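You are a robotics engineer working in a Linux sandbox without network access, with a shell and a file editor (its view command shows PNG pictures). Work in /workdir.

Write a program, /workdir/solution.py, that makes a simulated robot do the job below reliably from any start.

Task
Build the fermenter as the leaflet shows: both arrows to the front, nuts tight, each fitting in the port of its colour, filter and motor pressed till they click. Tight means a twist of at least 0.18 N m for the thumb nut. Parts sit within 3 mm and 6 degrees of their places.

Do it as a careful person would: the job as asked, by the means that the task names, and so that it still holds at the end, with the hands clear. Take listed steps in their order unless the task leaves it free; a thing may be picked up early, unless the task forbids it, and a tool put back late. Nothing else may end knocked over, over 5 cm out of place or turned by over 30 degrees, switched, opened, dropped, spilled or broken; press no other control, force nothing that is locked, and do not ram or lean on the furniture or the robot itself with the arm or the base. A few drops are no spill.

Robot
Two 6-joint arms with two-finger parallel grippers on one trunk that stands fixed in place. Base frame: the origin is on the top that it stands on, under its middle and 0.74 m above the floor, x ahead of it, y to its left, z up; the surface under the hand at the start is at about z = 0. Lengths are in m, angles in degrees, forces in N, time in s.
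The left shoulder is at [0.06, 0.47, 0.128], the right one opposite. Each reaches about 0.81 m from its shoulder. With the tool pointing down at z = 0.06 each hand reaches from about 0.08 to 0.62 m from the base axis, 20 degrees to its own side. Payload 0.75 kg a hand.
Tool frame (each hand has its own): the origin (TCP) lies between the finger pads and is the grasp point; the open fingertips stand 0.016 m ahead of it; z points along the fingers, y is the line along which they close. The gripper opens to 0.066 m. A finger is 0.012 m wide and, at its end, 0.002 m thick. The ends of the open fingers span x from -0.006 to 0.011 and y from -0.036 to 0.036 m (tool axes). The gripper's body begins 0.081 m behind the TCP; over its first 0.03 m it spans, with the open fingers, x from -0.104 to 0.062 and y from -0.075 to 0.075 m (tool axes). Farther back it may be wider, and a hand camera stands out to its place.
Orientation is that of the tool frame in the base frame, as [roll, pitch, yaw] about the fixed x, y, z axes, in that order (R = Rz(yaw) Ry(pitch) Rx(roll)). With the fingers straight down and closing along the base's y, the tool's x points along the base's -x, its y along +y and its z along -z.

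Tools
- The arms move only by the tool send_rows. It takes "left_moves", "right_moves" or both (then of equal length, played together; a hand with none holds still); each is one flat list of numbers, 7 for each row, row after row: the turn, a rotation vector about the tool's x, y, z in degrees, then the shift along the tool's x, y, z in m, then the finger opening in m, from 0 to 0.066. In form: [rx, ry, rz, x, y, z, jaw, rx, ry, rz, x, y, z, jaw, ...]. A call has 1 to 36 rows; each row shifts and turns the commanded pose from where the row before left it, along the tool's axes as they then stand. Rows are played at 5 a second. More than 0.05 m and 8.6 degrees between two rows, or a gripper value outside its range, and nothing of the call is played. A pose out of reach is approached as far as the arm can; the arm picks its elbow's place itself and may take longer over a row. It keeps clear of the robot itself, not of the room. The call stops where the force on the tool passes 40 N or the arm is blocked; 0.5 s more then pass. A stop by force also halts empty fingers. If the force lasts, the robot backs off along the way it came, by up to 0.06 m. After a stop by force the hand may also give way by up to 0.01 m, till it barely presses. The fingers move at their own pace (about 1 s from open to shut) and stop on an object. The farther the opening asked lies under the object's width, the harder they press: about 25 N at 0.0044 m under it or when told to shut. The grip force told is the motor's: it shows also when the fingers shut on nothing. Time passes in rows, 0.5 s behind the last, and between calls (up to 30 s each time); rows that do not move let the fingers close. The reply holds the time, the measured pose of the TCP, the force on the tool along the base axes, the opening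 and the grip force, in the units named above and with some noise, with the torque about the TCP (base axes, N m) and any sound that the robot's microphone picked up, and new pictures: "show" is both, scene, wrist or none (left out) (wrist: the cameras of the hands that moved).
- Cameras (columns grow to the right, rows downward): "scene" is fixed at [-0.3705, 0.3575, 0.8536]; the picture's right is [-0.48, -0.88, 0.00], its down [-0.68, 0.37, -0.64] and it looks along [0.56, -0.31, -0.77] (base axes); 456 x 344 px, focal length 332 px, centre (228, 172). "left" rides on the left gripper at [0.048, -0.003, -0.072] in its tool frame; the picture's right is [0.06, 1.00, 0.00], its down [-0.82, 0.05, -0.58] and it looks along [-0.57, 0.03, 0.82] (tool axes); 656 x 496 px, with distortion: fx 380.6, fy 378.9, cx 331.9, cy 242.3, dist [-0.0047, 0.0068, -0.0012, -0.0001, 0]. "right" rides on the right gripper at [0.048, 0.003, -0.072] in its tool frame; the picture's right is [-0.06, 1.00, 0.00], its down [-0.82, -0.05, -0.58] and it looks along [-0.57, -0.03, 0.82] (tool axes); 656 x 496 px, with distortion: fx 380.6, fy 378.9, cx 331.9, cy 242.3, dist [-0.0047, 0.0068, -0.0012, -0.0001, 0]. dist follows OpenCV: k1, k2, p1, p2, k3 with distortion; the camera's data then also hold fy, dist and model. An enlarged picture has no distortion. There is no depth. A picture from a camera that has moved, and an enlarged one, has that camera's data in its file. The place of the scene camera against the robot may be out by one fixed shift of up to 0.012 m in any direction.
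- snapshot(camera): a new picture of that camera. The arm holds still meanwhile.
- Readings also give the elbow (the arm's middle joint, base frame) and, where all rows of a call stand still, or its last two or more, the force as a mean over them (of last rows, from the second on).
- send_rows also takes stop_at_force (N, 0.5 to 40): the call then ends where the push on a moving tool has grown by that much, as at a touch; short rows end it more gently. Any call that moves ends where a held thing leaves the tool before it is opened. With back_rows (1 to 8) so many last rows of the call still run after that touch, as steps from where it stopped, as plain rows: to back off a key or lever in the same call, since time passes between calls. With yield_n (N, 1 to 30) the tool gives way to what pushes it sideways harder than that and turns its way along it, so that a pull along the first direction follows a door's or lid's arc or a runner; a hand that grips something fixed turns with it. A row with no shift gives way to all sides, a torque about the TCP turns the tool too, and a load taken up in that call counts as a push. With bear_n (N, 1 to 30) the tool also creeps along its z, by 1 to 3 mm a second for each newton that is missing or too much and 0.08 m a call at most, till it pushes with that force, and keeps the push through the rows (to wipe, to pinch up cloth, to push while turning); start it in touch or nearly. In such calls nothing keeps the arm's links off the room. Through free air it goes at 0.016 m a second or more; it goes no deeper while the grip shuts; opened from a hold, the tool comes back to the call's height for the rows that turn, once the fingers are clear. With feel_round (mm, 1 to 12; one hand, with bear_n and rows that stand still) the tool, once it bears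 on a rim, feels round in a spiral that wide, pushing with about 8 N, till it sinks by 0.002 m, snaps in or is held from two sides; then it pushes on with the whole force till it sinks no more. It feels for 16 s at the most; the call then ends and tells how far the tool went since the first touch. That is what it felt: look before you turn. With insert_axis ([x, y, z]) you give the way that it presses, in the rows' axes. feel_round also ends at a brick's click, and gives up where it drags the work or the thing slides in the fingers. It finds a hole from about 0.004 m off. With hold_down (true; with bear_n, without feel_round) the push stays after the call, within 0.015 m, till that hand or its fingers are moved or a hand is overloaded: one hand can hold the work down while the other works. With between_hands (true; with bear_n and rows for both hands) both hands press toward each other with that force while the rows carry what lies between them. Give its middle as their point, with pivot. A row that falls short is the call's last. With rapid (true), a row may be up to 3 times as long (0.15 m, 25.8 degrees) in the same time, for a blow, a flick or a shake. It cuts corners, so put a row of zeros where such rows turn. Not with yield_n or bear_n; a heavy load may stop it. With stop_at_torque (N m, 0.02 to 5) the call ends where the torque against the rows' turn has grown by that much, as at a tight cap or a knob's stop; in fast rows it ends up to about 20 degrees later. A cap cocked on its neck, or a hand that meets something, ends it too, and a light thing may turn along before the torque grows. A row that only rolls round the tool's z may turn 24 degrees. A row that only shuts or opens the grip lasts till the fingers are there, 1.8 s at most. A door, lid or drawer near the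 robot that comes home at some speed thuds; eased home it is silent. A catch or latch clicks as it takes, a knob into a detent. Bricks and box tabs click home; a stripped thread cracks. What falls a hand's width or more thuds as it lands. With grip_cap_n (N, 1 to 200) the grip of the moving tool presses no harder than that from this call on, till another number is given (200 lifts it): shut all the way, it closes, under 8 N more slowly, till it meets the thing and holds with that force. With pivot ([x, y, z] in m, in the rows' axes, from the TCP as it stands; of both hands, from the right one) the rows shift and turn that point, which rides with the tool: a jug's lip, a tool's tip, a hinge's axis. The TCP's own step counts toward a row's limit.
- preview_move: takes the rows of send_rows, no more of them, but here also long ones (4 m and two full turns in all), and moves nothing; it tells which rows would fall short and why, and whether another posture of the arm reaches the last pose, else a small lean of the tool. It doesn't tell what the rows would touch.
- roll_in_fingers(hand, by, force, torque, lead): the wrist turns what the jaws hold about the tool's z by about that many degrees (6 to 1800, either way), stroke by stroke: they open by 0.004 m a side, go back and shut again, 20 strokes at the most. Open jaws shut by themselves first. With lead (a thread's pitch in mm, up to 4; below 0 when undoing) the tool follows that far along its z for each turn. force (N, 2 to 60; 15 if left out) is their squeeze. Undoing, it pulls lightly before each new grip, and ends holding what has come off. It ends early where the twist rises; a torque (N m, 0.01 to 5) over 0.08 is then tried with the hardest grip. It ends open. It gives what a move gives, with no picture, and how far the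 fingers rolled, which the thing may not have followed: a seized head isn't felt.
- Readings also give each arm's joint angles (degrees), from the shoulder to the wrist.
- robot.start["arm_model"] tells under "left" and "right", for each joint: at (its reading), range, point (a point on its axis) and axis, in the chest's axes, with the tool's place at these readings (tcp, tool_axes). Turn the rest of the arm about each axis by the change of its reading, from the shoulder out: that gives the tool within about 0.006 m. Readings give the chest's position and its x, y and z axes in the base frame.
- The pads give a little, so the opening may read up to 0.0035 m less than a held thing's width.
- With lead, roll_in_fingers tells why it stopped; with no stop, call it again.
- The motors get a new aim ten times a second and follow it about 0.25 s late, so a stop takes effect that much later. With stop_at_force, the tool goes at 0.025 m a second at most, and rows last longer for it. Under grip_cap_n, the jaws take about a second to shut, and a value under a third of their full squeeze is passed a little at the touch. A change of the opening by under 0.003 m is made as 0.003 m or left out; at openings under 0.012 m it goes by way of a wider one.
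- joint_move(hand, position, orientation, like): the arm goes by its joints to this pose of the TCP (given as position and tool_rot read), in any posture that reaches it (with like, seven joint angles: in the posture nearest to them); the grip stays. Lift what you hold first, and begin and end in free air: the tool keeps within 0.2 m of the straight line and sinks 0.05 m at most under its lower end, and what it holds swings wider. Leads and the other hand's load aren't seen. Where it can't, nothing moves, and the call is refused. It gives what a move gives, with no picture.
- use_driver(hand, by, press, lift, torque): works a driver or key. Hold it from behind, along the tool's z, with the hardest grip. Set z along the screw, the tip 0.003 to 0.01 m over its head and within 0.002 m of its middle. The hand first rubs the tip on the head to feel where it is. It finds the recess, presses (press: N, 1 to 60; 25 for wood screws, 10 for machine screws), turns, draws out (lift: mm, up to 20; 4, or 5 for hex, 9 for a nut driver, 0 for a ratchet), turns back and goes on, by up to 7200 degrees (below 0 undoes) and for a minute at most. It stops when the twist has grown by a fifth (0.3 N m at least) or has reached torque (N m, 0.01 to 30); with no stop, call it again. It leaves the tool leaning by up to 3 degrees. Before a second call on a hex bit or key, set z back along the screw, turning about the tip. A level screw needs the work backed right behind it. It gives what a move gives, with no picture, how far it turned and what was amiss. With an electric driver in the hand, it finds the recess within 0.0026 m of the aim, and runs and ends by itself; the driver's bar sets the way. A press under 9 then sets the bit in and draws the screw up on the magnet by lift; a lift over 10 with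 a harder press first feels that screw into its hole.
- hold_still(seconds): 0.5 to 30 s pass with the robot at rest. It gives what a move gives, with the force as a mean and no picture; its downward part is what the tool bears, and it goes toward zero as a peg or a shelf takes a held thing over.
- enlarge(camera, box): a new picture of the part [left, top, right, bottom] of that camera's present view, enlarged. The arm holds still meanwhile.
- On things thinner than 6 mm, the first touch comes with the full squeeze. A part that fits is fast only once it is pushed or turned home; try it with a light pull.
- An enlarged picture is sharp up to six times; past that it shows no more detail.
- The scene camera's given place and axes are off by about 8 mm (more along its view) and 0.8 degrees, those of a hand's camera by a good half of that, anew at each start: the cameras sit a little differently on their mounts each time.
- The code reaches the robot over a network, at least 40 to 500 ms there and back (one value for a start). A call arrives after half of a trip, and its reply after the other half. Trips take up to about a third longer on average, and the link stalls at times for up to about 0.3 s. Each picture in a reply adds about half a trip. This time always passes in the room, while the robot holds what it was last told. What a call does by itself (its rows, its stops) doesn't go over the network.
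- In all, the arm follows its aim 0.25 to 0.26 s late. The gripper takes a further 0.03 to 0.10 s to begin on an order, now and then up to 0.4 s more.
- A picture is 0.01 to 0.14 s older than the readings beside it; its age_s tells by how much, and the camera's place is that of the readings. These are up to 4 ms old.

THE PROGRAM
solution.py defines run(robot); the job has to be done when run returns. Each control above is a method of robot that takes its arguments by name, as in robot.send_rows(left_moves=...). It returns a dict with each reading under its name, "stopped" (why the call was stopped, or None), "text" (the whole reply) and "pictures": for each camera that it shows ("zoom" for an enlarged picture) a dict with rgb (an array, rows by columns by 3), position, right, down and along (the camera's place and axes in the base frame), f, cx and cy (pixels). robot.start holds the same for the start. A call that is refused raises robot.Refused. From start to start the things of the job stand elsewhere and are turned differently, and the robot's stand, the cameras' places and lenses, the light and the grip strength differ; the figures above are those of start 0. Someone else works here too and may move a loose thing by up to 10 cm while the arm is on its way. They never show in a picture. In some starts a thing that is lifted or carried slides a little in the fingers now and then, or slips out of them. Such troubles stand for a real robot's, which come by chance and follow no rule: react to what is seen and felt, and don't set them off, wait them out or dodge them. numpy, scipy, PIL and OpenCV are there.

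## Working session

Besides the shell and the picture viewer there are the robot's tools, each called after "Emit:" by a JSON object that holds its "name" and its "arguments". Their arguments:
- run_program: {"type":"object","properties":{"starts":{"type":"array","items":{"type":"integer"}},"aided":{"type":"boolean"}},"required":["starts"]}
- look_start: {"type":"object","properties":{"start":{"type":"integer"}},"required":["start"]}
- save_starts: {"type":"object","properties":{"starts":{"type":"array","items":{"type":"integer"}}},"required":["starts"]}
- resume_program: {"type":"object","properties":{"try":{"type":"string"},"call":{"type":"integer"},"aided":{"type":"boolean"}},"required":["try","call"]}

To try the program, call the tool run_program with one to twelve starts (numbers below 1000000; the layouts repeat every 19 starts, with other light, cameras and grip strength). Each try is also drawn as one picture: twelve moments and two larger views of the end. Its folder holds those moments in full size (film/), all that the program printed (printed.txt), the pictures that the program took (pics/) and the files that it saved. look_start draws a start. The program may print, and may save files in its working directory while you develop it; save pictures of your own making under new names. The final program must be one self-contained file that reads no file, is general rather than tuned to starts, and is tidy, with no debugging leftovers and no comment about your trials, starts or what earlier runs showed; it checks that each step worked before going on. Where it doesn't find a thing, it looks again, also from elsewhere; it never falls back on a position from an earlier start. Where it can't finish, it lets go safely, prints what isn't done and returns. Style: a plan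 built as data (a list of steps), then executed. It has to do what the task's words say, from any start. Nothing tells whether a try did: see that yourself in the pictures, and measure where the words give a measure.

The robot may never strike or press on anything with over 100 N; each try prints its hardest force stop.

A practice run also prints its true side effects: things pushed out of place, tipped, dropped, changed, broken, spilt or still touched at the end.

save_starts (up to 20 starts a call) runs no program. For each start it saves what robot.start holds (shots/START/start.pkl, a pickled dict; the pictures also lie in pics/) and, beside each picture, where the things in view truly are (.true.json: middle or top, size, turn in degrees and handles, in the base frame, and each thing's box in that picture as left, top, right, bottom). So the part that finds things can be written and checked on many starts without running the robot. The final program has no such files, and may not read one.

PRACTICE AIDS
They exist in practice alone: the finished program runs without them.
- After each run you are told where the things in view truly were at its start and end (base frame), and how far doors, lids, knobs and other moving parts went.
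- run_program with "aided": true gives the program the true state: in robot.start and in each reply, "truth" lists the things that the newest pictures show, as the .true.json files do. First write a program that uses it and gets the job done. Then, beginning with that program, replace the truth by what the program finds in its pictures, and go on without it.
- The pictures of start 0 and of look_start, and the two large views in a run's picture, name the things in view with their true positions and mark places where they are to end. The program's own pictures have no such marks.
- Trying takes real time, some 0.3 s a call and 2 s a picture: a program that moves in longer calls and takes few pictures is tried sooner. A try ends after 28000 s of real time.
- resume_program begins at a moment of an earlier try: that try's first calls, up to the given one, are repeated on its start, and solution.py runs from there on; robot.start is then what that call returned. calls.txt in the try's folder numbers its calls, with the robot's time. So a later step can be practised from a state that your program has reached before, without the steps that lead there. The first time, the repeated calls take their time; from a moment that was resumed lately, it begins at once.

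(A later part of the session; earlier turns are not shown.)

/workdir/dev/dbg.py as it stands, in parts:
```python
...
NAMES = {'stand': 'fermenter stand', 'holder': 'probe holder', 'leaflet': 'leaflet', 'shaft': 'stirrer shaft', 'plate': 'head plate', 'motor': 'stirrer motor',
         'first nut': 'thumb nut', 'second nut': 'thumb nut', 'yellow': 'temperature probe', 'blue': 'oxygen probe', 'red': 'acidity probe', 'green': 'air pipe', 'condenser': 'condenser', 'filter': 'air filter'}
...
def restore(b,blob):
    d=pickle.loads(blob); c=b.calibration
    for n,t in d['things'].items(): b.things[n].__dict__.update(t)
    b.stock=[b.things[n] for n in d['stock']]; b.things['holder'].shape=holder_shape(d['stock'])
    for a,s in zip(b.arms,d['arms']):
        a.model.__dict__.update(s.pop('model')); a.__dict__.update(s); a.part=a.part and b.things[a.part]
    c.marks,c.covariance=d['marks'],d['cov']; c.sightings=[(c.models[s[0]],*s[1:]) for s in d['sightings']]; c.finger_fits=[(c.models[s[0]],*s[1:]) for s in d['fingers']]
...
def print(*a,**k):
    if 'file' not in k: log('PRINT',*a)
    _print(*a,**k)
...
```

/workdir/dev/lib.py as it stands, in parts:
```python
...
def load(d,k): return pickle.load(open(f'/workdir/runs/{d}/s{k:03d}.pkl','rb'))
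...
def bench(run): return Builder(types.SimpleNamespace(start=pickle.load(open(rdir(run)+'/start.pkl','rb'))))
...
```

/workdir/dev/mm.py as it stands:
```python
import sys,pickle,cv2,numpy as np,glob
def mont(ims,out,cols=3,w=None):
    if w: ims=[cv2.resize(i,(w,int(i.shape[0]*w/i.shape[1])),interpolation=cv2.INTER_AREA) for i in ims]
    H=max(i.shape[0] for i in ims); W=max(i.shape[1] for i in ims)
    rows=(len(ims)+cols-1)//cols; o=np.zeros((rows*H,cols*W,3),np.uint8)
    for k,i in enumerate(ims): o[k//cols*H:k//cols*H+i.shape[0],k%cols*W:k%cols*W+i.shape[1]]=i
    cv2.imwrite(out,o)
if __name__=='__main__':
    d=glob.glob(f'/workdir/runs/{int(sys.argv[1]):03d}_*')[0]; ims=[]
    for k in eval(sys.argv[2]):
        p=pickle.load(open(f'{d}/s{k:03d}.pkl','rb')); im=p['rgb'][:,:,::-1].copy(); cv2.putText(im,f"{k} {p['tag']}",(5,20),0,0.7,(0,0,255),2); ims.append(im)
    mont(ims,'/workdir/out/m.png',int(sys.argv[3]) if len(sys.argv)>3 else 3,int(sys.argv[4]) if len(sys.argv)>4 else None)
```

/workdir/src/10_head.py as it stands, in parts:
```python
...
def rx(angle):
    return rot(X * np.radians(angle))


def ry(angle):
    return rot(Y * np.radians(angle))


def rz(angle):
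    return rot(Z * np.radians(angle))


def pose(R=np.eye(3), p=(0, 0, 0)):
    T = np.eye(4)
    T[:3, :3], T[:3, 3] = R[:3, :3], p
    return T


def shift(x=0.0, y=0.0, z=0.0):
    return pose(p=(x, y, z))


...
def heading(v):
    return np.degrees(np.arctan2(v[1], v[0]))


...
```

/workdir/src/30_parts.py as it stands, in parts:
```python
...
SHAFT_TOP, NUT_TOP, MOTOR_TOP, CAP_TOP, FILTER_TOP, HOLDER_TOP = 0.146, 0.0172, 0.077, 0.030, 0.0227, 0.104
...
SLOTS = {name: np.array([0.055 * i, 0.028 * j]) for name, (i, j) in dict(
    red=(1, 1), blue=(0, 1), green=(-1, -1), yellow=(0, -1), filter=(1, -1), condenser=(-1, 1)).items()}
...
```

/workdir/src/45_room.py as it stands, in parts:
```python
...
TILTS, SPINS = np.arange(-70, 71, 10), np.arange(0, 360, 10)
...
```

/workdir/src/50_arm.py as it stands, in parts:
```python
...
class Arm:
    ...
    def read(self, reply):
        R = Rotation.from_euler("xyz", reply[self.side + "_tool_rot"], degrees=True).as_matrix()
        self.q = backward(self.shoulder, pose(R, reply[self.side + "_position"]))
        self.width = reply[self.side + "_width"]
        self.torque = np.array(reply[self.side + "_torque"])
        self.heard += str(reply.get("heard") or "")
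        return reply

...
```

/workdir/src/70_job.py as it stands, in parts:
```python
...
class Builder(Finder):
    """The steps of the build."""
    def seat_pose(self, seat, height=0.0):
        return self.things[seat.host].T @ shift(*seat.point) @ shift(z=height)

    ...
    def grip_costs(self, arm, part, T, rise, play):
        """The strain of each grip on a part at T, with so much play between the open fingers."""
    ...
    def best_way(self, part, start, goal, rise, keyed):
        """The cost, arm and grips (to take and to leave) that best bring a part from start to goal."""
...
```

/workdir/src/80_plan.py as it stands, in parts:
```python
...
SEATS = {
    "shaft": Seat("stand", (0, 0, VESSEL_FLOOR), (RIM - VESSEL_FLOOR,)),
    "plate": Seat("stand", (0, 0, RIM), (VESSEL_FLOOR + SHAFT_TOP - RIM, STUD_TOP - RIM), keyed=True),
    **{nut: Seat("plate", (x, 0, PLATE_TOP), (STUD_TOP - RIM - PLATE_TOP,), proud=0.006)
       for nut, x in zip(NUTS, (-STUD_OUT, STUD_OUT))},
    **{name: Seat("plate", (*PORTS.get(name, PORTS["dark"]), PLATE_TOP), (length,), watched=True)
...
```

```bash
cd /workdir && cat dev/dbg.py dev/brief.py dev/lib.py dev/v.py
```

```text
# ================================================================== DEV ONLY
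import pickle, time, traceback, os
np.set_printoptions(linewidth=200, suppress=True)
class Spy:
    def __init__(s, robot):
        s._r = robot; s.start = robot.start; s.Refused = robot.Refused; s.n = 0; s.last_truth=[]; s.t=0; s.force={}
        s.f = open('calls.log', 'a'); s.eat(robot.start)
    def eat(s, r):
        if r.get('truth') is not None: s.last_truth = r['truth']
        s.t=r.get('time_s',s.t)
        for side in ('left','right'): s.force[side]=r.get(side+'_contact_force',s.force.get(side))
    def __getattr__(s, name):
        if name.startswith('__'): raise AttributeError(name)
        def f(**k):
            r = getattr(s._r, name)(**k); s.n += 1; s.eat(r)
            kk = {a: (len(b) // 7 if a.endswith('_moves') else b) for a, b in k.items()}
            side = k.get('hand') or k.get('camera') or ('left' if 'left_moves' in k else 'right')
            extra = [l for l in r['text'].split('\n') if not l.startswith(('left', 'right', 'chest', 'time_s','taken')) and l.strip()]
            print(s.n, name, kk, {a[len(side)+1:]: r[a] for a in r if a.startswith(side) and 'elbow' not in a and 'joint' not in a}, r['stopped'], extra, file=s.f, flush=True)
            if extra and name=='send_rows': log('  !!',side,str(extra)[:200])
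            for cam, p in (r.get('pictures') or {}).items():
                s.pic = dict(p, truth=r.get('truth'), cam=k.get('camera'), n=s.n)
            return r
        return f
def log(*a):
    print(SPY.n, *a, file=open('log.txt', 'a'))
def fmt(T): return f"p{(T[:3,3]*1000).round(1)} ax{np.degrees(T[:2,2]).round(1)} yaw{heading(T[:3,0]):.1f}"
def dtw(A,B): return (twist(inv(A)@B)*[57.3,57.3,57.3,1e3,1e3,1e3]).round(1)
def patch(cls,name):
    def deco(f):
        old=getattr(cls,name); setattr(cls,name,lambda self,*a,**k: f(lambda *a2,**k2: old(self,*a2,**k2),self,*a,**k))
    return deco
@patch(Bench,'look')
def _(old, self, arm, *a, **k):
    v = old(arm, *a, **k); v.n = SPY.n; v.im = v.rgb[:, :, ::-1].copy(); v.truth=SPY.pic['truth']
    os.makedirs('v', exist_ok=True)
    e = cv2.morphologyEx(v.blind.astype(np.uint8), cv2.MORPH_GRADIENT, np.ones((2, 2))) > 0; v.im[e] = (255, 128, 0)
    cv2.putText(v.im, f"{v.n} {arm.side}", (5, 490), 0, 0.7, (0, 255, 255), 2)
    cv2.imwrite(f'v/{v.n:04d}.jpg', v.im)
    p = dict(SPY.pic); p['rgb'] = cv2.imencode('.png', p['rgb'])[1]
    pickle.dump(dict(pic=p, side=arm.side, q=v.q, state=state_of(self)), open(f'v/{v.n:04d}.pkl', 'wb'))
    return v
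def paint(v, shape, fit):
    if not hasattr(v, 'im'): return
    p, px, n, k = v.samples(shape, fit.T)
    if len(p) == 0: return
    off, st = nearest_edges(v, px, n, k, 1)
    for q, o, s in zip(px, off, st): cv2.circle(v.im, tuple(np.rint(q * 16).astype(int)), 14, (0, 255, 0) if abs(o) < .9 and s > .2 else (0, 0, 255), -1, cv2.LINE_AA, 4)
    cv2.imwrite(f'v/{v.n:04d}.jpg', v.im, [cv2.IMWRITE_JPEG_QUALITY, 90])
NAMES = {'stand': 'fermenter stand', 'holder': 'probe holder', 'leaflet': 'leaflet', 'shaft': 'stirrer shaft', 'plate': 'head plate', 'motor': 'stirrer motor',
         'first nut': 'thumb nut', 'second nut': 'thumb nut', 'yellow': 'temperature probe', 'blue': 'oxygen probe', 'red': 'acidity probe', 'green': 'air pipe', 'condenser': 'condenser', 'filter': 'air filter'}
def terr(thing,T,truth=None):
    c=apply(T,(thing.tip+thing.top)/2*Z) if thing.name not in('holder','stand') else None
    ts=[t for t in (truth or SPY.last_truth or []) if t['name']==NAMES[thing.name]]
    if not ts: return ''
    if c is None: c=np.r_[T[:2,3],ts[0]['centre'][2]+T[2,3]]
    t=min(ts,key=lambda t:norm(c-t['centre']))
    return f"ERR{((c-t['centre'])*1000).round(1)} true{t['centre']} y{t['yaw']:.0f} t{t['tilt']}"
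@patch(Bench,'fit')
def _(old, self, view, thing, T, *a, **k):
    f = old(view, thing, T, *a, **k)
    if not getattr(self,'quiet',0):
        paint(view, thing.shape, f)
        log('  fit', view.arm.side[0], thing.name, f'{f.hits}/{f.count}', fmt(view.place @ f.T), 'd', ((view.place @ f.T - T[0])[:3, 3] * 1000).round(1), terr(thing,view.place@f.T,view.truth))
    return f
@patch(Finder,'spot')
def _(old,self,view,thing):
    self.quiet=1; f=old(view,thing); self.quiet=0
    if f.good(0.55,40): paint(view,thing.shape,f)
    self.spots=getattr(self,'spots','')+f' {view.n}:{f.hits}/{f.count}'*(f.hits>0); return f
@patch(Finder,'locate')
def _(old,self,views,thing,*a,**k):
    self.spots=''; r=old(views,thing,*a,**k)
    log('  locate',thing.name,self.spots,*((fmt(thing.T),'mark',thing.mark,terr(thing,thing.T,[t for v in views for t in v.truth or []])) if r else ('NO',))); return r
@patch(Builder,'fit_in_hand')
def _(old,self,view,arm):
    G=arm.held; f=old(view,arm); paint(view,arm.part.shape,f); N=inv(arm.tool())@view.place@f.T
    log('  hand',view.arm.side[0],arm.part.name,f'{f.hits}/{f.count}',dtw(shift(*PAD),N@inv(G)@shift(*PAD)),'ax',np.degrees((view.place@f.T)[:2,2]).round(1),terr(arm.part,view.place@f.T),'before',terr(arm.part,arm.tool()@G)[:22])
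    return f
@patch(Builder,'best_way')
def _(old,self,part,*a):
    t=time.time(); w=old(part,*a)
    log(' way',part.name,round(w[0],1),w[1].side,'tilt',round(np.degrees(np.arcsin(w[2][2,0]))),f'{time.time()-t:.1f}s'); return w
GOAL=None
@patch(Builder,'lower')
def _(old,self,arm,goal,*a,**k):
    global GOAL
    GOAL=goal
    try: r=old(arm,goal,*a,**k)
    finally: GOAL=None
    log(' lowered',r); return r
@patch(Arm,'send')
def _(old,self,rows,**k):
    r=old(rows,**k)
    pickle.dump((SPY.n,self.side,self.aim,self.q,self.part and self.part.name,len(rows),GOAL is not None,SPY.force[self.side]),open('joints.pkl','ab'))
    if GOAL is not None and self.part:
        D=inv(GOAL)@self.tool()@self.held; tip=self.part.tip*Z
        log('   ',traceback.extract_stack()[-4].name[:3],f'tip{((apply(D,tip)-tip)*1000).round(1)} ax{np.degrees(D[:2,2]).round(1)} yaw{heading(D[:3,0]):.1f} F{SPY.force[self.side]} w{self.width}')
    return r
@patch(Arm,'grip')
def _(old,self,jaw,**k):
    r=old(jaw,**k)
    if jaw==0 and k.get('grip_cap_n')!=10: log('  closed',self.width,r[self.side+'_grasp_force'])
    return r
@patch(Arm,'roll')
def _(old,self,a,**k):
    r=old(a,**k)
    if a>0: log('  roll',round(a,1),f'q5 {self.q[5]:.1f} tq {-self.torque@forward(self.shoulder,self.q)[:3,2]:.2f}',SPY.force[self.side],self.width,r[self.side+'_grasp_force'])
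    return r
@patch(Arm,'press')
def _(old,self,F,*a,**k):
    r=old(F,*a,**k)
    if GOAL is None and F: log('  press',F,fmt(self.tool()@shift(*FINGERTIP)),SPY.force[self.side])
    return r
def state_of(b):
    c=b.calibration; ms=c.models; simple=(int,float,bool,str,np.ndarray,type(None),tuple)
    return pickle.dumps(dict(things={n:{k:v for k,v in t.__dict__.items() if isinstance(v,simple) and k not in('hold','radius','tip','top')} for n,t in b.things.items()},
        stock=[t.name for t in b.stock], arms=[dict({k:v for k,v in a.__dict__.items() if isinstance(v,simple)},part=a.part and a.part.name,model=a.model.__dict__) for a in b.arms],
        marks=c.marks,cov=c.covariance,sightings=[(ms.index(s[0]),*s[1:]) for s in c.sightings],fingers=[(ms.index(s[0]),*s[1:]) for s in c.finger_fits]))
def restore(b,blob):
    d=pickle.loads(blob); c=b.calibration
    for n,t in d['things'].items(): b.things[n].__dict__.update(t)
    b.stock=[b.things[n] for n in d['stock']]; b.things['holder'].shape=holder_shape(d['stock'])
    for a,s in zip(b.arms,d['arms']):
        a.model.__dict__.update(s.pop('model')); a.__dict__.update(s); a.part=a.part and b.things[a.part]
    c.marks,c.covariance=d['marks'],d['cov']; c.sightings=[(c.models[s[0]],*s[1:]) for s in d['sightings']]; c.finger_fits=[(c.models[s[0]],*s[1:]) for s in d['fingers']]
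_perform=perform; _run=run; _print=print; RESUME=None; STOP=None
def print(*a,**k):
    if 'file' not in k: log('PRINT',*a)
    _print(*a,**k)
def perform(b,skill,name):
    global RESUME
    if RESUME:
        if (skill,name)!=RESUME[1]: return True
        n,blob=pickle.load(open(f'/workdir/runs/{RESUME[0]}/state/{skill}_{name}.pkl','rb')); restore(b,blob); SPY.n=n; RESUME=None
    if (skill,name)==STOP: raise StopIteration
    os.makedirs('state',exist_ok=True); pickle.dump((SPY.n,state_of(b)),open(f'state/{skill}_{name}.pkl','wb'))
    log('STEP',skill,name,f't={SPY.t:.0f} real={time.time()-T0:.0f}')
    return _perform(b,skill,name)
def run(robot):
    global SPY,T0
    SPY=Spy(robot); T0=time.time()
    if RESUME: SPY.start=pickle.load(open(f'/workdir/runs/{RESUME[0]}/start.pkl','rb'))
    pickle.dump(dict(SPY.start),open('start.pkl','wb'))
    try: _run(SPY)
    except StopIteration: pass
    except Exception: log(traceback.format_exc()[-1500:]); print('EXC')
    log('END',f't={SPY.t:.0f} real={time.time()-T0:.0f}')
import sys,re,glob
def brief(path):
    out=[];cur=''
    for l in open(path):
        w=l.split()
        if len(w)<2 or not w[0].isdigit(): cur+='\n'+l.rstrip(); continue
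        k=w[1]; e=re.search(r'ERR\[(.*?)\]',l); e='('+','.join(f'{float(x):.0f}'.replace('-0','0') for x in e[1].split())+')' if e else ''
        h=re.search(r'(\d+)/(\d+)',l)
        if k in('STEP','END'): out.append(cur); cur=w[0]+' '+' '.join(x for x in w[2:] if '=' not in x)+':'
        elif k=='fit': cur+=f' {w[2]}.{w[3][:3]} {h[0]}{e}'
        elif k=='hand':
            d=[float(x) for x in re.search(r'\[(.*?)\]',l)[1].split()]
            cur+=f' {w[2]}.HAND {h[0]}{e}'+(str([round(x) for x in d]).replace(' ','') if max(map(abs,d))>1.9 else '')
        elif k=='way': cur+=' '+'/'.join([w[-5],w[-4][0],w[-2]])
        elif k=='locate' and 'survey' not in cur: cur+=' loc'+(e or ('+' if 'NO' not in l else '-'))
        elif k=='locate' and 'NO' not in l: cur+=f' {w[2][:3]}{e}'
        elif k=='fol': cur+='.'
        elif k in('pre','press'): cur+='p'
        elif k=='roll': cur+='R' if float(w[2])>10 else ' '+w[6][1:]
        elif k=='lowered': cur+='IN' if w[2]=='True' else f'JAM@{w[0]}'
        elif k=='!!': cur+=' !'+('tq' if 'torque grew' in l else w[0]+' '.join(w[3:])[:70])
        elif k=='PRINT': cur+=f' <<{w[0]} '+l.split('PRINT')[1].split(':')[-1].strip()[:70]+'>>'
    return out[1:]+[cur]
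for p in sys.argv[1].split(','):
    for d in sorted(glob.glob(f'/workdir/runs/{p}'+('' if 'start' in p else '*'))):
        print('==',d.split('/')[-1],open(d+'/log.txt').read().strip().split('\n')[-1][-40:])
        for l in brief(d+'/log.txt'):
            if len(sys.argv)<3 or re.search(sys.argv[2],l): print(l[:int(sys.argv[3]) if len(sys.argv)>3 else 420])
import sys,pickle,glob,os,time
sys.path.insert(0,'/workdir/dev')
for f in sorted(glob.glob('/workdir/src/*.py')): exec(compile(open(f).read(),f,'exec'))
from mm import mont
np.set_printoptions(linewidth=200,suppress=True)
def load(d,k): return pickle.load(open(f'/workdir/runs/{d}/s{k:03d}.pkl','rb'))
def darkfingers(v):
    dark=(v.lab[...,0]<30).astype(np.uint8); n,l=cv2.connectedComponents(dark)
    m=np.isin(l,[x for x in (l[270,10],l[280,645],l[470,60],l[470,610]) if x>0]).astype(np.uint8)
    v.blind=cv2.dilate(m,np.ones((9,9)))>0
def draw(v,shape,T,im=None,sc=1):
    im=cv2.resize(v.rgb[:,:,::-1],None,fx=sc,fy=sc,interpolation=cv2.INTER_CUBIC) if im is None else im
    p,px,n,k=v.samples(shape,T)
    if len(p)==0: return im
    off,st=nearest_edges(v,px,n,k,1)
    for q,o,s in zip(px,off,st): cv2.circle(im,tuple(np.rint(((q+.5)*sc-.5)*16).astype(int)),16,(0,255,0) if abs(o)<.9 and s>.2 else (0,0,255),-1,cv2.LINE_AA,4)
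    return im
def crop(v,shape,T,size=480,text=None):
    p,px,n,k=v.samples(shape,T)
    if len(p)<2: px=np.array([[0,0],v.size])
    lo=px.min(0)-20; hi=px.max(0)+20; c=(lo+hi)/2; h=(hi-lo).max()/2; sc=size/2/h
    im=draw(v,shape,T,sc=sc); im=cv2.getRectSubPix(im,(size,size),tuple((c*sc).tolist()))
    if text: cv2.putText(im,text,(4,16),0,0.55,(255,0,255),2)
    return im
def truth(p,name):
    for t in p['truth']:
        if t['name']==name: return t
import types
def vload(run,n):
    d=pickle.load(open(sorted(glob.glob(f'/workdir/runs/{run}*'))[0]+f'/v/{n:04d}.pkl','rb')); p=d['pic']; p['rgb']=cv2.imdecode(p['rgb'],1)
    v=View(p); v.place=d['place']; v.q=d['q']; m=object.__new__(ArmModel); m.__dict__.update(d['model']); v.model=m
    v.blind=finger_mask(v,m.mount(),d['width']); v.d=d; v.truth=p['truth']; v.n=n; return v
_d=open('/workdir/dev/dbg.py').read()
for _a,_b in (('def fmt','def patch'),('NAMES =','@patch(Bench,\'fit\')'),('def state_of','_perform=')): exec(_d[_d.index(_a):_d.index(_b)])
SPY=types.SimpleNamespace(last_truth=None)
def rdir(run): return sorted(glob.glob(f'/workdir/runs/{run}' + ('' if 'start' in run else '*')))[0]
def bench(run): return Builder(types.SimpleNamespace(start=pickle.load(open(rdir(run)+'/start.pkl','rb'))))
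def vids(run): return [int(f[-8:-4]) for f in sorted(glob.glob(rdir(run)+'/v/*.pkl'))]
def vload(run,n,b=None,state=True):
    b=b or bench(run); d=pickle.load(open(rdir(run)+f'/v/{n:04d}.pkl','rb')); p=d['pic']; p['rgb']=cv2.imdecode(p['rgb'],1)
    s=pickle.loads(d['state'])
    if state: restore(b,d['state'])
    else:
        for a,x in zip(b.arms,s['arms']): a.q,a.width=x['q'],x['width']
    arm=b.arms[d['side']=='right']; b.robot.snapshot=lambda camera:{'pictures':{camera:p}}
    v=b.look(arm); v.truth=p['truth']; v.n=n; v.b=b; return v
import sys,glob,cv2
sys.path.insert(0,'/workdir/dev')
from mm import mont
d=sorted(glob.glob(f'/workdir/runs/{sys.argv[1]}*'))[0]
fs=sorted(glob.glob(d+'/v/*.jpg'))
sel=sys.argv[2] if len(sys.argv)>2 else '0-9999'
out=[]
for part in sel.split(','):
    lo,hi=(part.split('-')+[part])[:2]
    out+=[f for f in fs if int(lo)<=int(f[-8:-4])<=int(hi)]
ims=[cv2.imread(f) for f in out]
if len(sys.argv)>5:
    l,t,r,b=eval(sys.argv[5]); ims=[i[t:b,l:r].copy() for i in ims]
    for i,f in zip(ims,out): cv2.putText(i,f[-8:-4],(3,14),0,0.45,(0,255,255),1)
mont(ims,'/workdir/out/m.png',int(sys.argv[3]) if len(sys.argv)>3 else 3,int(sys.argv[4]) if len(sys.argv)>4 else 500)
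print(len(ims))
```

View /workdir/start0/pics/000_scene.png

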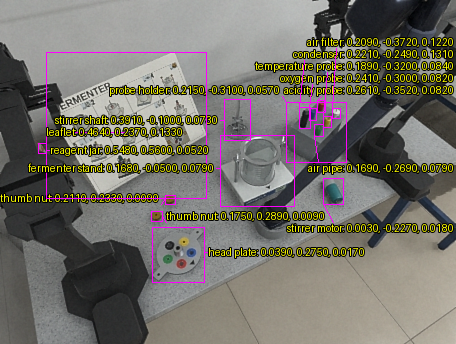

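```bash
cd /workdir && python dev/brief.py 022 . 330; ls runs/022_start1; python - <<'E'
import json
d=json.load(open('/workdir/shots/5/pics/'+sorted(__import__('os').listdir('/workdir/shots/5/pics'))[-1]))
for t in d['things']: print({k:v for k,v in t.items() if k!='box'})
E
```

```text
== 022_start1 593 END t=1090 real=1241
0 survey None: pla(3,10,0) sta(33,10,0) pla(6,3,-1) hol(10,0,0) sta(7,2,0) lea(10,3,-2) sha(7,2,0) mot(7,-4,-3) fir(4,3,-1) sec(6,2,-1) sta(6,1,0) sta(5,0,0) hol(5,1,0) hol(5,1,0) pla(6,1,0) pla(6,1,0) sta(4,1,0) sta(5,1,0)
37 place shaft: 5.6/l/-20 l.sha 74/82(5,1,0) l.sha 62/72(4,1,0) l.sta 0/0(5,1,0) l.HAND 34/50(4,0,0)..........pIN l.sha 16/25(5,0,0)
64 place plate: 6.2/l/-10 l.pla 396/401(4,1,0) l.pla 318/332(4,1,0) l.sta 0/0(5,1,0) l.HAND 160/187(5,1,1)......pIN l.pla 273/292(5,1,1)
94 place first nut: 5.2/l/10 l.fir 65/80(3,1,0) l.fir 50/79(3,1,0) l.pla 218/232(5,1,1) l.HAND 38/54(4,0,0)...ppJAM@111 l.pla 223/237(5,1,1) l.HAND 38/54(4,1,0).........pIN l.fir 66/81(4,1,-1)
128 tighten first nut: l.fir 58/82(4,0,0)RRRRRRR !tqR .05 .06 .08 .07 .07 .12 .09 .05 .07 .10 .14 .16 .17 .21 .16 .18 !tqR .28 .22 .29 .33 .33 .39 l.fir 63/81(4,0,1)
235 place second nut: 11.1/l/30 l.sec 62/81(4,1,0) l.sec 71/73(4,1,0) l.pla 104/121(4,1,1) l.HAND 39/55(4,1,1)[0,-7,0,-2,0,-1].....pp.pIN l.sec 71/76(5,1,0)
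259 tighten second nut: r.sec 74/82(4,1,0)RRRRRRR !tqR .03 .03 .06 .13 .15 .17 .16 .14 .23 .15 .15 .21 .20 .20 .19 .21 !tqR .28 .23 .22 .22 .22 .26 .26 .27 .26 .32 .29 .27 .30 .36 .32 .34 r.sec 68/82(4,1,0)
381 place yellow: 4.2/r/0 r.hol 342/388(5,1,0) r.yel 40/40(4,0,0) r.hol 298/321(5,1,0) r.yel 40/40(4,1,0) r.pla 171/186(4,1,0) l.pla 306/323(4,1,0) l.HAND 80/83(4,1,0)...........pIN l.pla 324/341(4,1,0) l.yel 21/23(5,0,0)
411 place blue: 4.6/r/0 r.hol 174/200(5,1,0) r.blu 40/40(5,1,-1) r.hol 166/175(5,2,0) r.blu 40/40(5,1,-1) r.pla 166/190(4,1,0) l.pla 318/327(5,1,0) l.HAND 73/86(4,0,-1).....ppIN l.pla 294/298(5,1,0) l.blu 24/34(4,-1,-1)
439 place red: 4.7/r/0 r.hol 145/151(5,2,0) r.red 39/39(5,0,-1) r.hol 85/87(5,1,0) r.red 41/41(5,0,-1) r.pla 136/152(4,1,0) l.pla 290/299(5,0,0) l.HAND 81/88(4,1,0)....ppIN l.pla 243/256(5,0,0) l.red 26/34(2,-1,-1)
465 place green: 5.2/r/0 r.hol 164/201(5,1,0) r.gre 39/39(4,1,0) r.hol 145/164(5,1,0) r.gre 38/40(4,1,0) r.pla 132/143(5,1,0) l.pla 222/243(4,1,0) l.HAND 79/90(4,1,0)......pIN l.pla 169/189(4,0,0) l.gre 31/35(5,0,0)
490 place condenser: 3.5/r/0 r.hol 70/110(5,1,-1) r.con 33/48(5,1,-1) r.hol 68/103(5,1,0) r.con 32/48(5,1,-1) r.pla 92/100(4,1,0) l.pla 150/160(5,1,0) l.HAND 51/52(3,1,0)......pIN l.pla 139/154(5,1,0) l.con 36/40(5,-1,0)
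514 place filter: 4.0/r/0 r.hol 98/152(4,1,0) r.fil 63/65(4,0,0) r.hol 109/142(4,1,0) r.fil 64/65(4,0,0) r.pla 101/107(4,1,0) l.pla 127/129(5,0,0) l.HAND 13/15(4,1,0) r.HAND 11/40(6,-5,-1)[0,15,-1,6,0,2]...pIN l.pla 123/129(5,0,0) l.fil 77/81(5,2,1)
535 click filter:ppp !546['heard: snap']p l.pla 158/171(5,0,0) l.fil 60/70(3,1,1)
549 place motor: 25.1/r/50 r.mot 136/159(3,-3,-2) r.mot 140/157(4,0,-1) r.pla 106/114(4,1,0) l.pla 139/148(4,1,0) l.HAND 59/94(4,1,-1)....pIN l.pla 140/147(4,1,0) l.mot 86/116(4,0,0)
576 click motor:pppp !588['heard: snap']p l.pla 165/173(4,1,0) l.mot 90/154(4,1,0)
591 stand_back None: <<593 The fermenter is built.>>
593 :
== 022_start5 394 END t=860 real=931
0 survey None: pla(18,20,0) sta(22,5,0) hol(8,-2,0) sta(13,2,0) lea(14,6,-1) sha(8,1,-1) mot(13,1,0) fir(-156,-164,-2) sec(7,1,0) sta(13,3,0) sta(13,1,0) hol(13,1,0) hol(13,1,0) pla(10,-1,0) pla(12,-1,0) sta(12,0,0) sta(13,0,0)
35 place shaft: 3.7/l/0 l.sha 122/153(12,0,-1) l.sha 102/129(12,0,0) l.sta 46/53(13,0,0) l.HAND 72/90(13,-1,-1)....ppIN l.sha 18/27(13,0,2)
56 place plate: 3.7/l/0 l.pla 364/372(12,-1,0) l.pla 311/332(13,-1,0) l.sta 0/0(13,0,0) l.HAND 196/228(13,0,0)[0,-5,13,-1,0,0]..........pIN l.pla 369/384(12,0,0)
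85 place first nut: 5.2/l/0 l.fir 2/82(-153,-167,-3) <<87 the first nut is not where it was>> loc(11,-1,0) 4.4/l/0 l.fir 73/83(11,0,0) l.fir 65/82(11,0,1) l.pla 136/144(13,0,0) l.HAND 40/53(12,0,0)...pIN l.fir 71/83(12,0,0)
112 tighten first nut: l.fir 63/82(12,0,0)RRRRRRR !tqR .15 .17 .15 .10 0.04 .01 .08 .11 .16 .24 .29 .24 .25 .27 .29 .31 l.fir 64/82(12,0,1)
189 place second nut: 6.2/l/0 l.sec 74/83(11,0,0) l.sec 66/82(11,1,1) l.pla 42/46(13,0,0) l.HAND 44/56(13,1,0).......pIN l.sec 73/82(13,0,-1)
212 tighten second nut: r.sec 75/82(12,0,0)RRRRRRR !tqR .04 .14 .06 .10 .17 .17 .15 .18 .15 .18 .23 .20 .17 .16 .21 .22 !tqR .07 .21 .23 .20 .22 .21 .23 .30 .26 .25 .23 .29 .28 .30 .28 .33 r.sec 64/82(13,0,1)
331 place yellow: 5.1/r/-10 r.hol 349/392(12,-1,0) r.yel 36/36(13,-1,0) r.hol 326/360(12,-1,0) r.yel 35/35(13,-1,0) r.pla 263/285(12,0,1) l.pla 326/341(12,0,-1) l.HAND 74/78(13,0,0).....pIN l.pla 306/324(12,0,-1) l.yel 33/36(14,-1,0)
357 place blue: 5.9/r/-10 r.hol 226/257(13,0,0) r.blu 36/36(13,0,-1) r.hol 204/221(12,-1,0) r.blu 35/35(13,-1,-1) r.pla 228/253(13,0,1) l.pla 304/329(12,0,-1) l.HAND 76/84(13,0,1)...........ppIN l.pla 249/279(12,0,-1) l.blu 35/38(12,-1,1)
390 place red: inf/l/70 <<390 no grip suits the red>> inf/l/70 <<392 no grip suits the red>> inf/l/70 <<392 no grip suits the red>> inf/l/70 <<392 no grip suits the red>> inf/l/70 <<392 no grip suits the red>>
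392 stand_back None: <<394 place red, place green, place condenser, place filter, click filter, p>>
394 :
calls.log
calls.txt
film
film.png
joints.pkl
log.txt
pics
printed.txt
solution.py
start.pkl
state
v
{'name': 'stirrer shaft', 'centre': [0.19, 0.284, 0.073], 'size': [0.094, 0.094, 0.146], 'yaw': -65.0, 'tilt': 0, 'foot_top_z': [0.0, 0.146]}
{'name': 'head plate', 'centre': [0.018, 0.277, 0.017], 'size': [0.18, 0.12, 0.034], 'yaw': -114.0, 'tilt': 0, 'foot_top_z': [0.0, 0.034]}
{'name': 'acidity probe', 'centre': [0.332, -0.281, 0.082], 'size': [0.02, 0.02, 0.125], 'yaw': -72.0, 'tilt': 0, 'foot_top_z': [0.019, 0.144]}
{'name': 'oxygen probe', 'centre': [0.314, -0.229, 0.082], 'size': [0.02, 0.02, 0.125], 'yaw': -72.0, 'tilt': 0, 'foot_top_z': [0.019, 0.144]}
{'name': 'temperature probe', 'centre': [0.261, -0.247, 0.084], 'size': [0.02, 0.02, 0.12], 'yaw': -72.0, 'tilt': 0, 'foot_top_z': [0.024, 0.144]}
{'name': 'air pipe', 'centre': [0.244, -0.195, 0.079], 'size': [0.02, 0.02, 0.13], 'yaw': -72.0, 'tilt': 0, 'foot_top_z': [0.014, 0.144]}
{'name': 'condenser', 'centre': [0.297, -0.177, 0.131], 'size': [0.023, 0.023, 0.094], 'yaw': -72.0, 'tilt': 0, 'foot_top_z': [0.084, 0.178]}
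{'name': 'thumb nut', 'centre': [0.184, 0.4, 0.009], 'size': [0.027, 0.027, 0.017], 'yaw': 147.0, 'tilt': 0, 'foot_top_z': [0.0, 0.017]}
{'name': 'thumb nut', 'centre': [0.24, 0.378, 0.009], 'size': [0.027, 0.027, 0.017], 'yaw': 77.0, 'tilt': 0, 'foot_top_z': [0.0, 0.017]}
{'name': 'air filter', 'centre': [0.279, -0.299, 0.122], 'size': [0.025, 0.025, 0.035], 'yaw': 108.0, 'tilt': 0, 'foot_top_z': [0.104, 0.139]}
{'name': 'stirrer motor', 'centre': [0.096, -0.184, 0.018], 'size': [0.036, 0.036, 0.083], 'yaw': 106.0, 'tilt': 90, 'foot_top_z': [0.0, 0.036]}
{'name': 'probe holder', 'centre': [0.288, -0.238, 0.057], 'size': [0.17, 0.11, 0.113], 'yaw': -72.0, 'tilt': 0, 'foot_top_z': [0.0, 0.113]}
{'name': 'fermenter stand', 'centre': [0.168, 0.05, 0.079], 'size': [0.19, 0.16, 0.159], 'yaw': -90.0, 'tilt': 0, 'foot_top_z': [0.0, 0.159]}
{'name': 'leaflet', 'centre': [0.452, 0.331, 0.133], 'size': [0.42, 0.193, 0.265], 'yaw': -76.0, 'tilt': 0, 'foot_top_z': [0.0, 0.265]}
```

```bash
cd /workdir && cat > dev/p1.py <<'E'
exec(open('/workdir/dev/lib.py').read())
b=bench('022_start5'); n,blob=pickle.load(open('/workdir/runs/022_start5/state/place_red.pkl','rb')); restore(b,blob)
part=b.things['red']; seat=SEATS['red']
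def show(c):
    for t,row in zip(TILTS,c):
        if np.isfinite(row).any(): print(f'{t:4d}',''.join('.' if not np.isfinite(x) else str(min(9,int(x))) for x in row))
for arm in b.arms:
    print(arm.side,'take'); show(b.grip_costs(arm,part,part.T,0.04-part.tip,0.016))
    print(arm.side,'take0'); show(b.grip_costs(arm,part,part.T,0.0,0.016))
    print('leave'); show(b.grip_costs(arm,part,b.seat_pose(seat),seat.mouths[0]+0.02,0.008))
    print('leave0'); show(b.grip_costs(arm,part,b.seat_pose(seat),0,0.008))
E
python dev/p1.py
```

```text
left take
left take0
leave
 -70 .....................98766..........
 -60 ................9....665557.........
 -50 .................87.5444444.........
 -40 ..................7.5433333.........
 -30 ..................7.63333334........
 -20 .......55............4333333........
 -10 ..42233325...........4333333........
   0 .3211122224..........4344435........
  10 321111222234.........656755.........
  20 211222222335.............6.........5
  30 2222223333.........................3
  40 222233444.........................63
  50 333445555.........................64
  60 ...776666.........................89
  70 ...9988789..........................
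leave0
 -70 .....................99876..........
 -60 ................9....976657.........
 -50 .................9997555445.........
 -40 ..................9.6444444.........
 -30 ..................9.64333344........
 -20 ...9...67...........84333344........
 -10 ..52344538...........4444445........
   0 .5222233336..........5456548........
  10 522222233347.........858978.........
  20 322223333447.............8.........9
  30 3233334444.........................5
  40 333345555.........................95
  50 555666666.........................97
  60 ...998877.........................99
  70 ...9999889..........................
right take
 -70 544..............................965
 -60 4334.......................8......54
 -50 3333......................55.....544
 -40 33222....................44356..5433
 -30 2222222........322.223.33333..343333
 -20 2222222222222222223222233334..433322
 -10 2222211111111111122222223334..433322
   0 2222211111111111122222233334..533332
  10 3222222111111112222222333345..543333
  20 3333222222112222222333334445..644433
  30 .533333322222223333333445........546
  40 ..44...43322..444444444.............
  50 ........55.....6555555..............
  60 .........9......665556..............
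  70 ...............977666...............
right take0
 -70 54434............................965
 -60 4333335....................9......64
 -50 433322235....6............76.....754
 -40 33322222222223...........64446..8543
 -30 33222222222222.323.334.4334467444333
 -20 3222222222222222224223333334..433333
 -10 2222222222222222222222333344..543333
   0 3222222222222222222223333345..543333
  10 3333222222222222223333334445..644443
  20 4443333322222233333344444456..754444
  30 .844444433333344444444455557..855558
  40 ..56...55433..75555555555567..86.55.
  50 ........88.....876666555668....9....
  60 .........9......877666668...........
  70 ...............99877666.............
leave
leave0
 -20 ...9...8...................5........
 -10 ..84456.............................
  10 ..........57.........5479...........
  20 .........547.............8..........
```

```bash
cd /workdir && cat >> dev/lib.py <<'E'
import json
def truth_bench(k):
    b=Builder(types.SimpleNamespace(start=pickle.load(open(f'/workdir/shots/{k}/start.pkl','rb'))))
    ts={}
    for f in glob.glob(f'/workdir/shots/{k}/pics/*.true.json'):
        for t in json.load(open(f))['things']:
            if t not in ts.setdefault(t['name'],[]) and not any(o['centre']==t['centre'] for o in ts[t['name']]): ts[t['name']].append(t)
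    for n,th in b.things.items():
        if th in b.stock or NAMES[n] not in ts: continue
        t=ts[NAMES[n]][-(n=='second nut')]
        th.T=pose(rz(t['yaw']),(*t['centre'][:2],0))
        if n=='motor': th.T=pose(rz(t['yaw'])@ry(90),t['centre'])@shift(z=-0.0415)
    for p in b.stock: p.T=b.things['holder'].T@shift(*SLOTS[p.name],HOLDER_TOP)
    b.ts=ts
    return b
def show(c):
    for t,row in zip(TILTS,c):
        if np.isfinite(row).any(): print(f'{t:4d}',''.join('.' if not np.isfinite(x) else str(min(9,int(x))) for x in row))
E
cat > dev/p2.py <<'E'
exec(open('/workdir/dev/lib.py').read())
order=['shaft','plate','first nut','second nut','red','blue','yellow','green','condenser','filter','motor']
for k in (eval(sys.argv[1]) if len(sys.argv)>1 else range(19)):
    b=truth_bench(k); s=f'{k:2d} y{b.things["stand"].T[1,3]:+.2f} '
    for n in order:
        part,seat=b.things[n],SEATS[n]
        if part.T is None: s+=f' {n[:3]} ?'; continue
        for T in [part.T]+([part.T@shift(z=0.083)@pose(rx(180))] if n=='motor' else []):
            c,arm,take,leave=b.best_way(part,T,b.seat_pose(seat,seat.proud),seat.mouths[0]+0.02,seat.keyed)
            s+=f' {n[:3]} {c:.0f}{arm.side[0]}{np.degrees(np.arcsin(take[2,0])):+.0f}'
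        part.T=b.seat_pose(seat)
    print(s,flush=True)
E
time python dev/p2.py
```

```text
 0 y-0.05  sha 4r-0 pla 5l-10 fir 4l-0 sec 11l+30 red 5r-0 blu 4r-0 yel 4r-0 gre 5r-0 con 3r-0 fil 4r-0 mot 15r+30 mot 27r+50Traceback (most recent call last):
  File "/workdir/dev/p2.py", line 4, in <module>
    b=truth_bench(k); s=f'{k:2d} y{b.things["stand"].T[1,3]:+.2f} '
                                   ~~~~~~~~~~~~~~~~~~~^^^^^
TypeError: 'NoneType' object is not subscriptable

real	0m6.153s
user	0m6.226s
sys	0m0.140s
```

```bash
cd /workdir && python - <<'E'
exec(open('/workdir/dev/lib.py').read())
for k in range(20):
    b=truth_bench(k); print(k,[n for n,t in b.things.items() if t.T is None], b.ts.get('fermenter stand',[{}])[0].get('centre'), b.ts.get('stirrer motor'), len(b.ts.get('thumb nut',[])))
E
ls shots/1/pics; grep -h -m1 "locate stand.*ERR" runs/02*/log.txt | sed 's/.*true//' | head -20; ls runs | tail -20
```

```text
0 [] [0.168, -0.05, 0.079] [{'name': 'stirrer motor', 'centre': [0.003, -0.227, 0.018], 'size': [0.036, 0.036, 0.083], 'yaw': 164.0, 'tilt': 90, 'foot_top_z': [0.0, 0.036], 'box': [323, 178, 343, 204]}] 2
1 ['stand'] None [{'name': 'stirrer motor', 'centre': [0.035, -0.254, 0.018], 'size': [0.036, 0.036, 0.083], 'yaw': 71.0, 'tilt': 90, 'foot_top_z': [0.0, 0.036], 'box': [353, 174, 379, 193]}] 2
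2 ['stand'] None [{'name': 'stirrer motor', 'centre': [0.02, -0.248, 0.018], 'size': [0.036, 0.036, 0.083], 'yaw': 19.0, 'tilt': 90, 'foot_top_z': [0.0, 0.036], 'box': [233, 272, 259, 310]}] 2
3 [] [0.168, -0.05, 0.079] [{'name': 'stirrer motor', 'centre': [0.095, -0.195, 0.018], 'size': [0.036, 0.036, 0.083], 'yaw': 20.0, 'tilt': 90, 'foot_top_z': [0.0, 0.036], 'box': [305, 159, 330, 175]}] 2
4 [] [0.168, -0.05, 0.079] [{'name': 'stirrer motor', 'centre': [0.009, -0.178, 0.018], 'size': [0.036, 0.036, 0.083], 'yaw': 41.0, 'tilt': 90, 'foot_top_z': [0.0, 0.036], 'box': [302, 176, 330, 192]}] 2
5 [] [0.168, 0.05, 0.079] [{'name': 'stirrer motor', 'centre': [0.096, -0.184, 0.018], 'size': [0.036, 0.036, 0.083], 'yaw': 106.0, 'tilt': 90, 'foot_top_z': [0.0, 0.036], 'box': [307, 179, 332, 201]}] 2
6 [] [0.168, -0.05, 0.079] [{'name': 'stirrer motor', 'centre': [0.002, -0.207, 0.018], 'size': [0.036, 0.036, 0.083], 'yaw': 169.0, 'tilt': 90, 'foot_top_z': [0.0, 0.036], 'box': [312, 184, 338, 210]}] 2
7 [] [0.168, -0.05, 0.079] [{'name': 'stirrer motor', 'centre': [0.075, -0.282, 0.018], 'size': [0.036, 0.036, 0.083], 'yaw': -161.0, 'tilt': 90, 'foot_top_z': [0.0, 0.036], 'box': [306, 146, 332, 162]}] 2
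8 [] [0.168, 0.05, 0.079] [{'name': 'stirrer motor', 'centre': [0.078, -0.283, 0.018], 'size': [0.036, 0.036, 0.083], 'yaw': -113.0, 'tilt': 90, 'foot_top_z': [0.0, 0.036], 'box': [298, 120, 320, 138]}] 2
9 ['stand'] None [{'name': 'stirrer motor', 'centre': [0.085, -0.265, 0.018], 'size': [0.036, 0.036, 0.083], 'yaw': -136.0, 'tilt': 90, 'foot_top_z': [0.0, 0.036], 'box': [322, 157, 347, 168]}] 2
10 [] [0.168, 0.05, 0.079] [{'name': 'stirrer motor', 'centre': [0.09, -0.189, 0.018], 'size': [0.036, 0.036, 0.083], 'yaw': -3.0, 'tilt': 90, 'foot_top_z': [0.0, 0.036], 'box': [237, 284, 277, 320]}] 2
11 [] [0.168, -0.05, 0.079] [{'name': 'stirrer motor', 'centre': [0.05, -0.288, 0.018], 'size': [0.036, 0.036, 0.083], 'yaw': -84.0, 'tilt': 90, 'foot_top_z': [0.0, 0.036], 'box': [222, 287, 255, 322]}] 2
12 ['stand', 'leaflet'] None [{'name': 'stirrer motor', 'centre': [0.055, -0.258, 0.018], 'size': [0.036, 0.036, 0.083], 'yaw': -122.0, 'tilt': 90, 'foot_top_z': [0.0, 0.036], 'box': [282, 158, 304, 172]}] 2
13 [] [0.168, -0.05, 0.079] [{'name': 'stirrer motor', 'centre': [0.01, -0.248, 0.018], 'size': [0.036, 0.036, 0.083], 'yaw': 104.0, 'tilt': 90, 'foot_top_z': [0.0, 0.036], 'box': [217, 279, 256, 314]}] 2
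14 [] [0.168, -0.05, 0.079] [{'name': 'stirrer motor', 'centre': [0.065, -0.276, 0.018], 'size': [0.036, 0.036, 0.083], 'yaw': 156.0, 'tilt': 90, 'foot_top_z': [0.0, 0.036], 'box': [255, 278, 297, 310]}] 2
15 [] [0.168, 0.0, 0.079] [{'name': 'stirrer motor', 'centre': [0.018, -0.292, 0.018], 'size': [0.036, 0.036, 0.083], 'yaw': 89.0, 'tilt': 90, 'foot_top_z': [0.0, 0.036], 'box': [358, 173, 383, 194]}] 1
16 [] [0.168, -0.05, 0.079] [{'name': 'stirrer motor', 'centre': [0.12, -0.234, 0.018], 'size': [0.036, 0.036, 0.083], 'yaw': -83.0, 'tilt': 90, 'foot_top_z': [0.0, 0.036], 'box': [287, 159, 310, 181]}] 2
17 [] [0.168, -0.05, 0.079] [{'name': 'stirrer motor', 'centre': [0.033, -0.251, 0.018], 'size': [0.036, 0.036, 0.083], 'yaw': 29.0, 'tilt': 90, 'foot_top_z': [0.0, 0.036], 'box': [236, 274, 265, 317]}] 2
18 [] [0.168, -0.05, 0.079] [{'name': 'stirrer motor', 'centre': [0.006, -0.214, 0.018], 'size': [0.036, 0.036, 0.083], 'yaw': -126.0, 'tilt': 90, 'foot_top_z': [0.0, 0.036], 'box': [312, 159, 336, 176]}] 1
19 ['stand'] None [{'name': 'stirrer motor', 'centre': [0.003, -0.227, 0.018], 'size': [0.036, 0.036, 0.083], 'yaw': 164.0, 'tilt': 90, 'foot_top_z': [0.0, 0.036], 'box': [289, 159, 310, 180]}] 2
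000_left.json
000_left.png
000_left.true.json
000_right.json
000_right.png
000_right.true.json
000_scene.json
000_scene.png
000_scene.true.json
[0.168, -0.05, 0.079] y-90 t0
[0.168, 0.05, 0.079] y-90 t0
011_start14
012_start14
013_start14
014_start14
015_start14
016_start14
017_start14
018_start14
019_start14
020_start1
021_start10
021_start12
021_start15
021_start18
021_start2
021_start4
021_start5
021_start8
022_start1
022_start5
```

```bash
cd /workdir && python - <<'E'
exec(open('/workdir/dev/lib.py').read())
for r in ('022_start1','022_start5'):
    b=bench(r); n,blob=pickle.load(open(f'/workdir/runs/{r}/state/place_red.pkl','rb')); restore(b,blob); print(heading(b.things['motor'].T[:,2]))
E
sed -i "s|^    for p in b.stock: p.T=b.things\['holder'\].T|    if b.things['stand'].T is None: b.things['stand'].T=pose(rz(-90),(0.168,-0.05,0))\n&|" dev/lib.py; grep -h -m1 "locate stand.*ERR" runs/021*/log.txt | sed 's/.*true//'; grep -c stand runs/021*/log.txt
```

```text
71.2478139245125
106.44963836544595
runs/021_start10/log.txt:5
runs/021_start12/log.txt:5
runs/021_start15/log.txt:5
runs/021_start18/log.txt:5
runs/021_start2/log.txt:5
runs/021_start4/log.txt:5
runs/021_start5/log.txt:5
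runs/021_start8/log.txt:5
```

```bash
cd /workdir && sed -i "s|for T in \[part.T\]+.*|for T in [part.T]:|" dev/p2.py && (python dev/p2.py "range(0,10)" > /tmp/a.txt & python dev/p2.py "range(10,19)" > /tmp/b.txt; wait; cat /tmp/a.txt /tmp/b.txt)
```

```text
 0 y-0.05  sha 4r-0 pla 5l-10 fir 4l-0 sec 11l+30 red 5r-0 blu 4r-0 yel 4r-0 gre 5r-0 con 3r-0 fil 4r-0 mot 15r+30
 1 y-0.05  sha 6l-20 pla 6l-10 fir 5l+10 sec 11l+30 red 5r-0 blu 4r-0 yel 4r-0 gre 5r-0 con 3r-0 fil 4r-0 mot 23l+50
 2 y-0.05  sha 6l-20 pla 5l-10 fir 4l-0 sec 11l+30 red 5r-0 blu 4r-0 yel 4r-0 gre 5r-0 con 3r-0 fil 4r-0 mot 19r+40
 3 y-0.05  sha 4r-10 pla 6l-10 fir 4l-0 sec 11l+30 red 5r-0 blu 4r-0 yel 4r-0 gre 5r-0 con 3r-0 fil 4r-0 mot infl+70
 4 y-0.05  sha 6l-20 pla 5l-10 fir 5l-0 sec 11l+30 red 5r-0 blu 4r-0 yel 4r-0 gre 5r-0 con 3r-0 fil 4r-0 mot 28r+60
 5 y+0.05  sha 4l-0 pla 4l-0 fir 5l+10 sec 5l-0 red 13r-30 blu 5r-10 yel 5r-10 gre 20r+30 con 5r-10 fil 7r-20 mot 22l+50
 6 y-0.05  sha 6l-20 pla 6l-10 fir 4l-0 sec 11l+30 red 5r-0 blu 4r-0 yel 4r-0 gre 5r-0 con 3r-0 fil 4r-0 mot 15r+30
 7 y-0.05  sha 4r-0 pla 5l-10 fir 4l-0 sec 11l+30 red 5r-0 blu 4r-0 yel 4r-0 gre 5r-0 con 3r-0 fil 4r-0 mot 18r-50
 8 y+0.05  sha 4l-0 pla 5l-0 fir 5l-0 sec 5l-0 red 13r-30 blu 5r-10 yel 5r-10 gre 13l-40 con 5r-10 fil 7r-20 mot infl+70
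 9 y-0.05  sha 6l-20 pla 6l-10 fir 4l-0 sec 11l+30 red 5r-0 blu 4r-0 yel 4r-0 gre 5r-0 con 3r-0 fil 4r-0 mot infl+70
10 y+0.05  sha 4l-0 pla 4l-0 fir 4l-0 sec 5l-0 red 13r-30 blu 5r-10 yel 5r-10 gre 20r+30 con 5r-10 fil 7r-20 mot 30r+60
11 y-0.05  sha 6l-20 pla 5l-10 fir 4l-0 sec 12l+30 red 5r-0 blu 4r-0 yel 4r-0 gre 5r-0 con 3r-0 fil 4r-0 mot infl+70
12 y-0.05  sha 6l-20 pla 5l-10 fir 5l-0 sec 11l+30 red 5r-0 blu 4r-0 yel 4r-0 gre 5r-0 con 3r-0 fil 4r-0 mot infl+70
13 y-0.05  sha 6l-20 pla 6l-10 fir 4l-0 sec 11l+30 red 5r-0 blu 4r-0 yel 4r-0 gre 5r-0 con 3r-0 fil 4r-0 mot 17r-50
14 y-0.05  sha 6l-20 pla 6l-10 fir 5l+10 sec 12l+30 red 5r-0 blu 4r-0 yel 4r-0 gre 5r-0 con 3r-0 fil 4r-0 mot 15r+30
15 y+0.00  sha 4l-10 pla 4l-0 fir 4l-0 sec 6l-10 red 6r-10 blu 4r-0 yel 4r-0 gre 10r-20 con 4r-0 fil 5r-10 mot 16r+30
16 y-0.05  sha 6l-20 pla 5l-10 fir 4l-0 sec 12l+30 red 5r-0 blu 4r-0 yel 4r-0 gre 5r-0 con 3r-0 fil 4r-0 mot 34r+70
17 y-0.05  sha 6l-20 pla 4l-10 fir 4l-0 sec 11l+30 red 5r-0 blu 4r-0 yel 4r-0 gre 5r-0 con 3r-0 fil 4r-0 mot 18r-50
18 y-0.05  sha 6l-20 pla 4l-10 fir 5l-0 sec 11l+30 red 5r-0 blu 4r-0 yel 4r-0 gre 5r-0 con 3r-0 fil 4r-0 mot 19r+30
```

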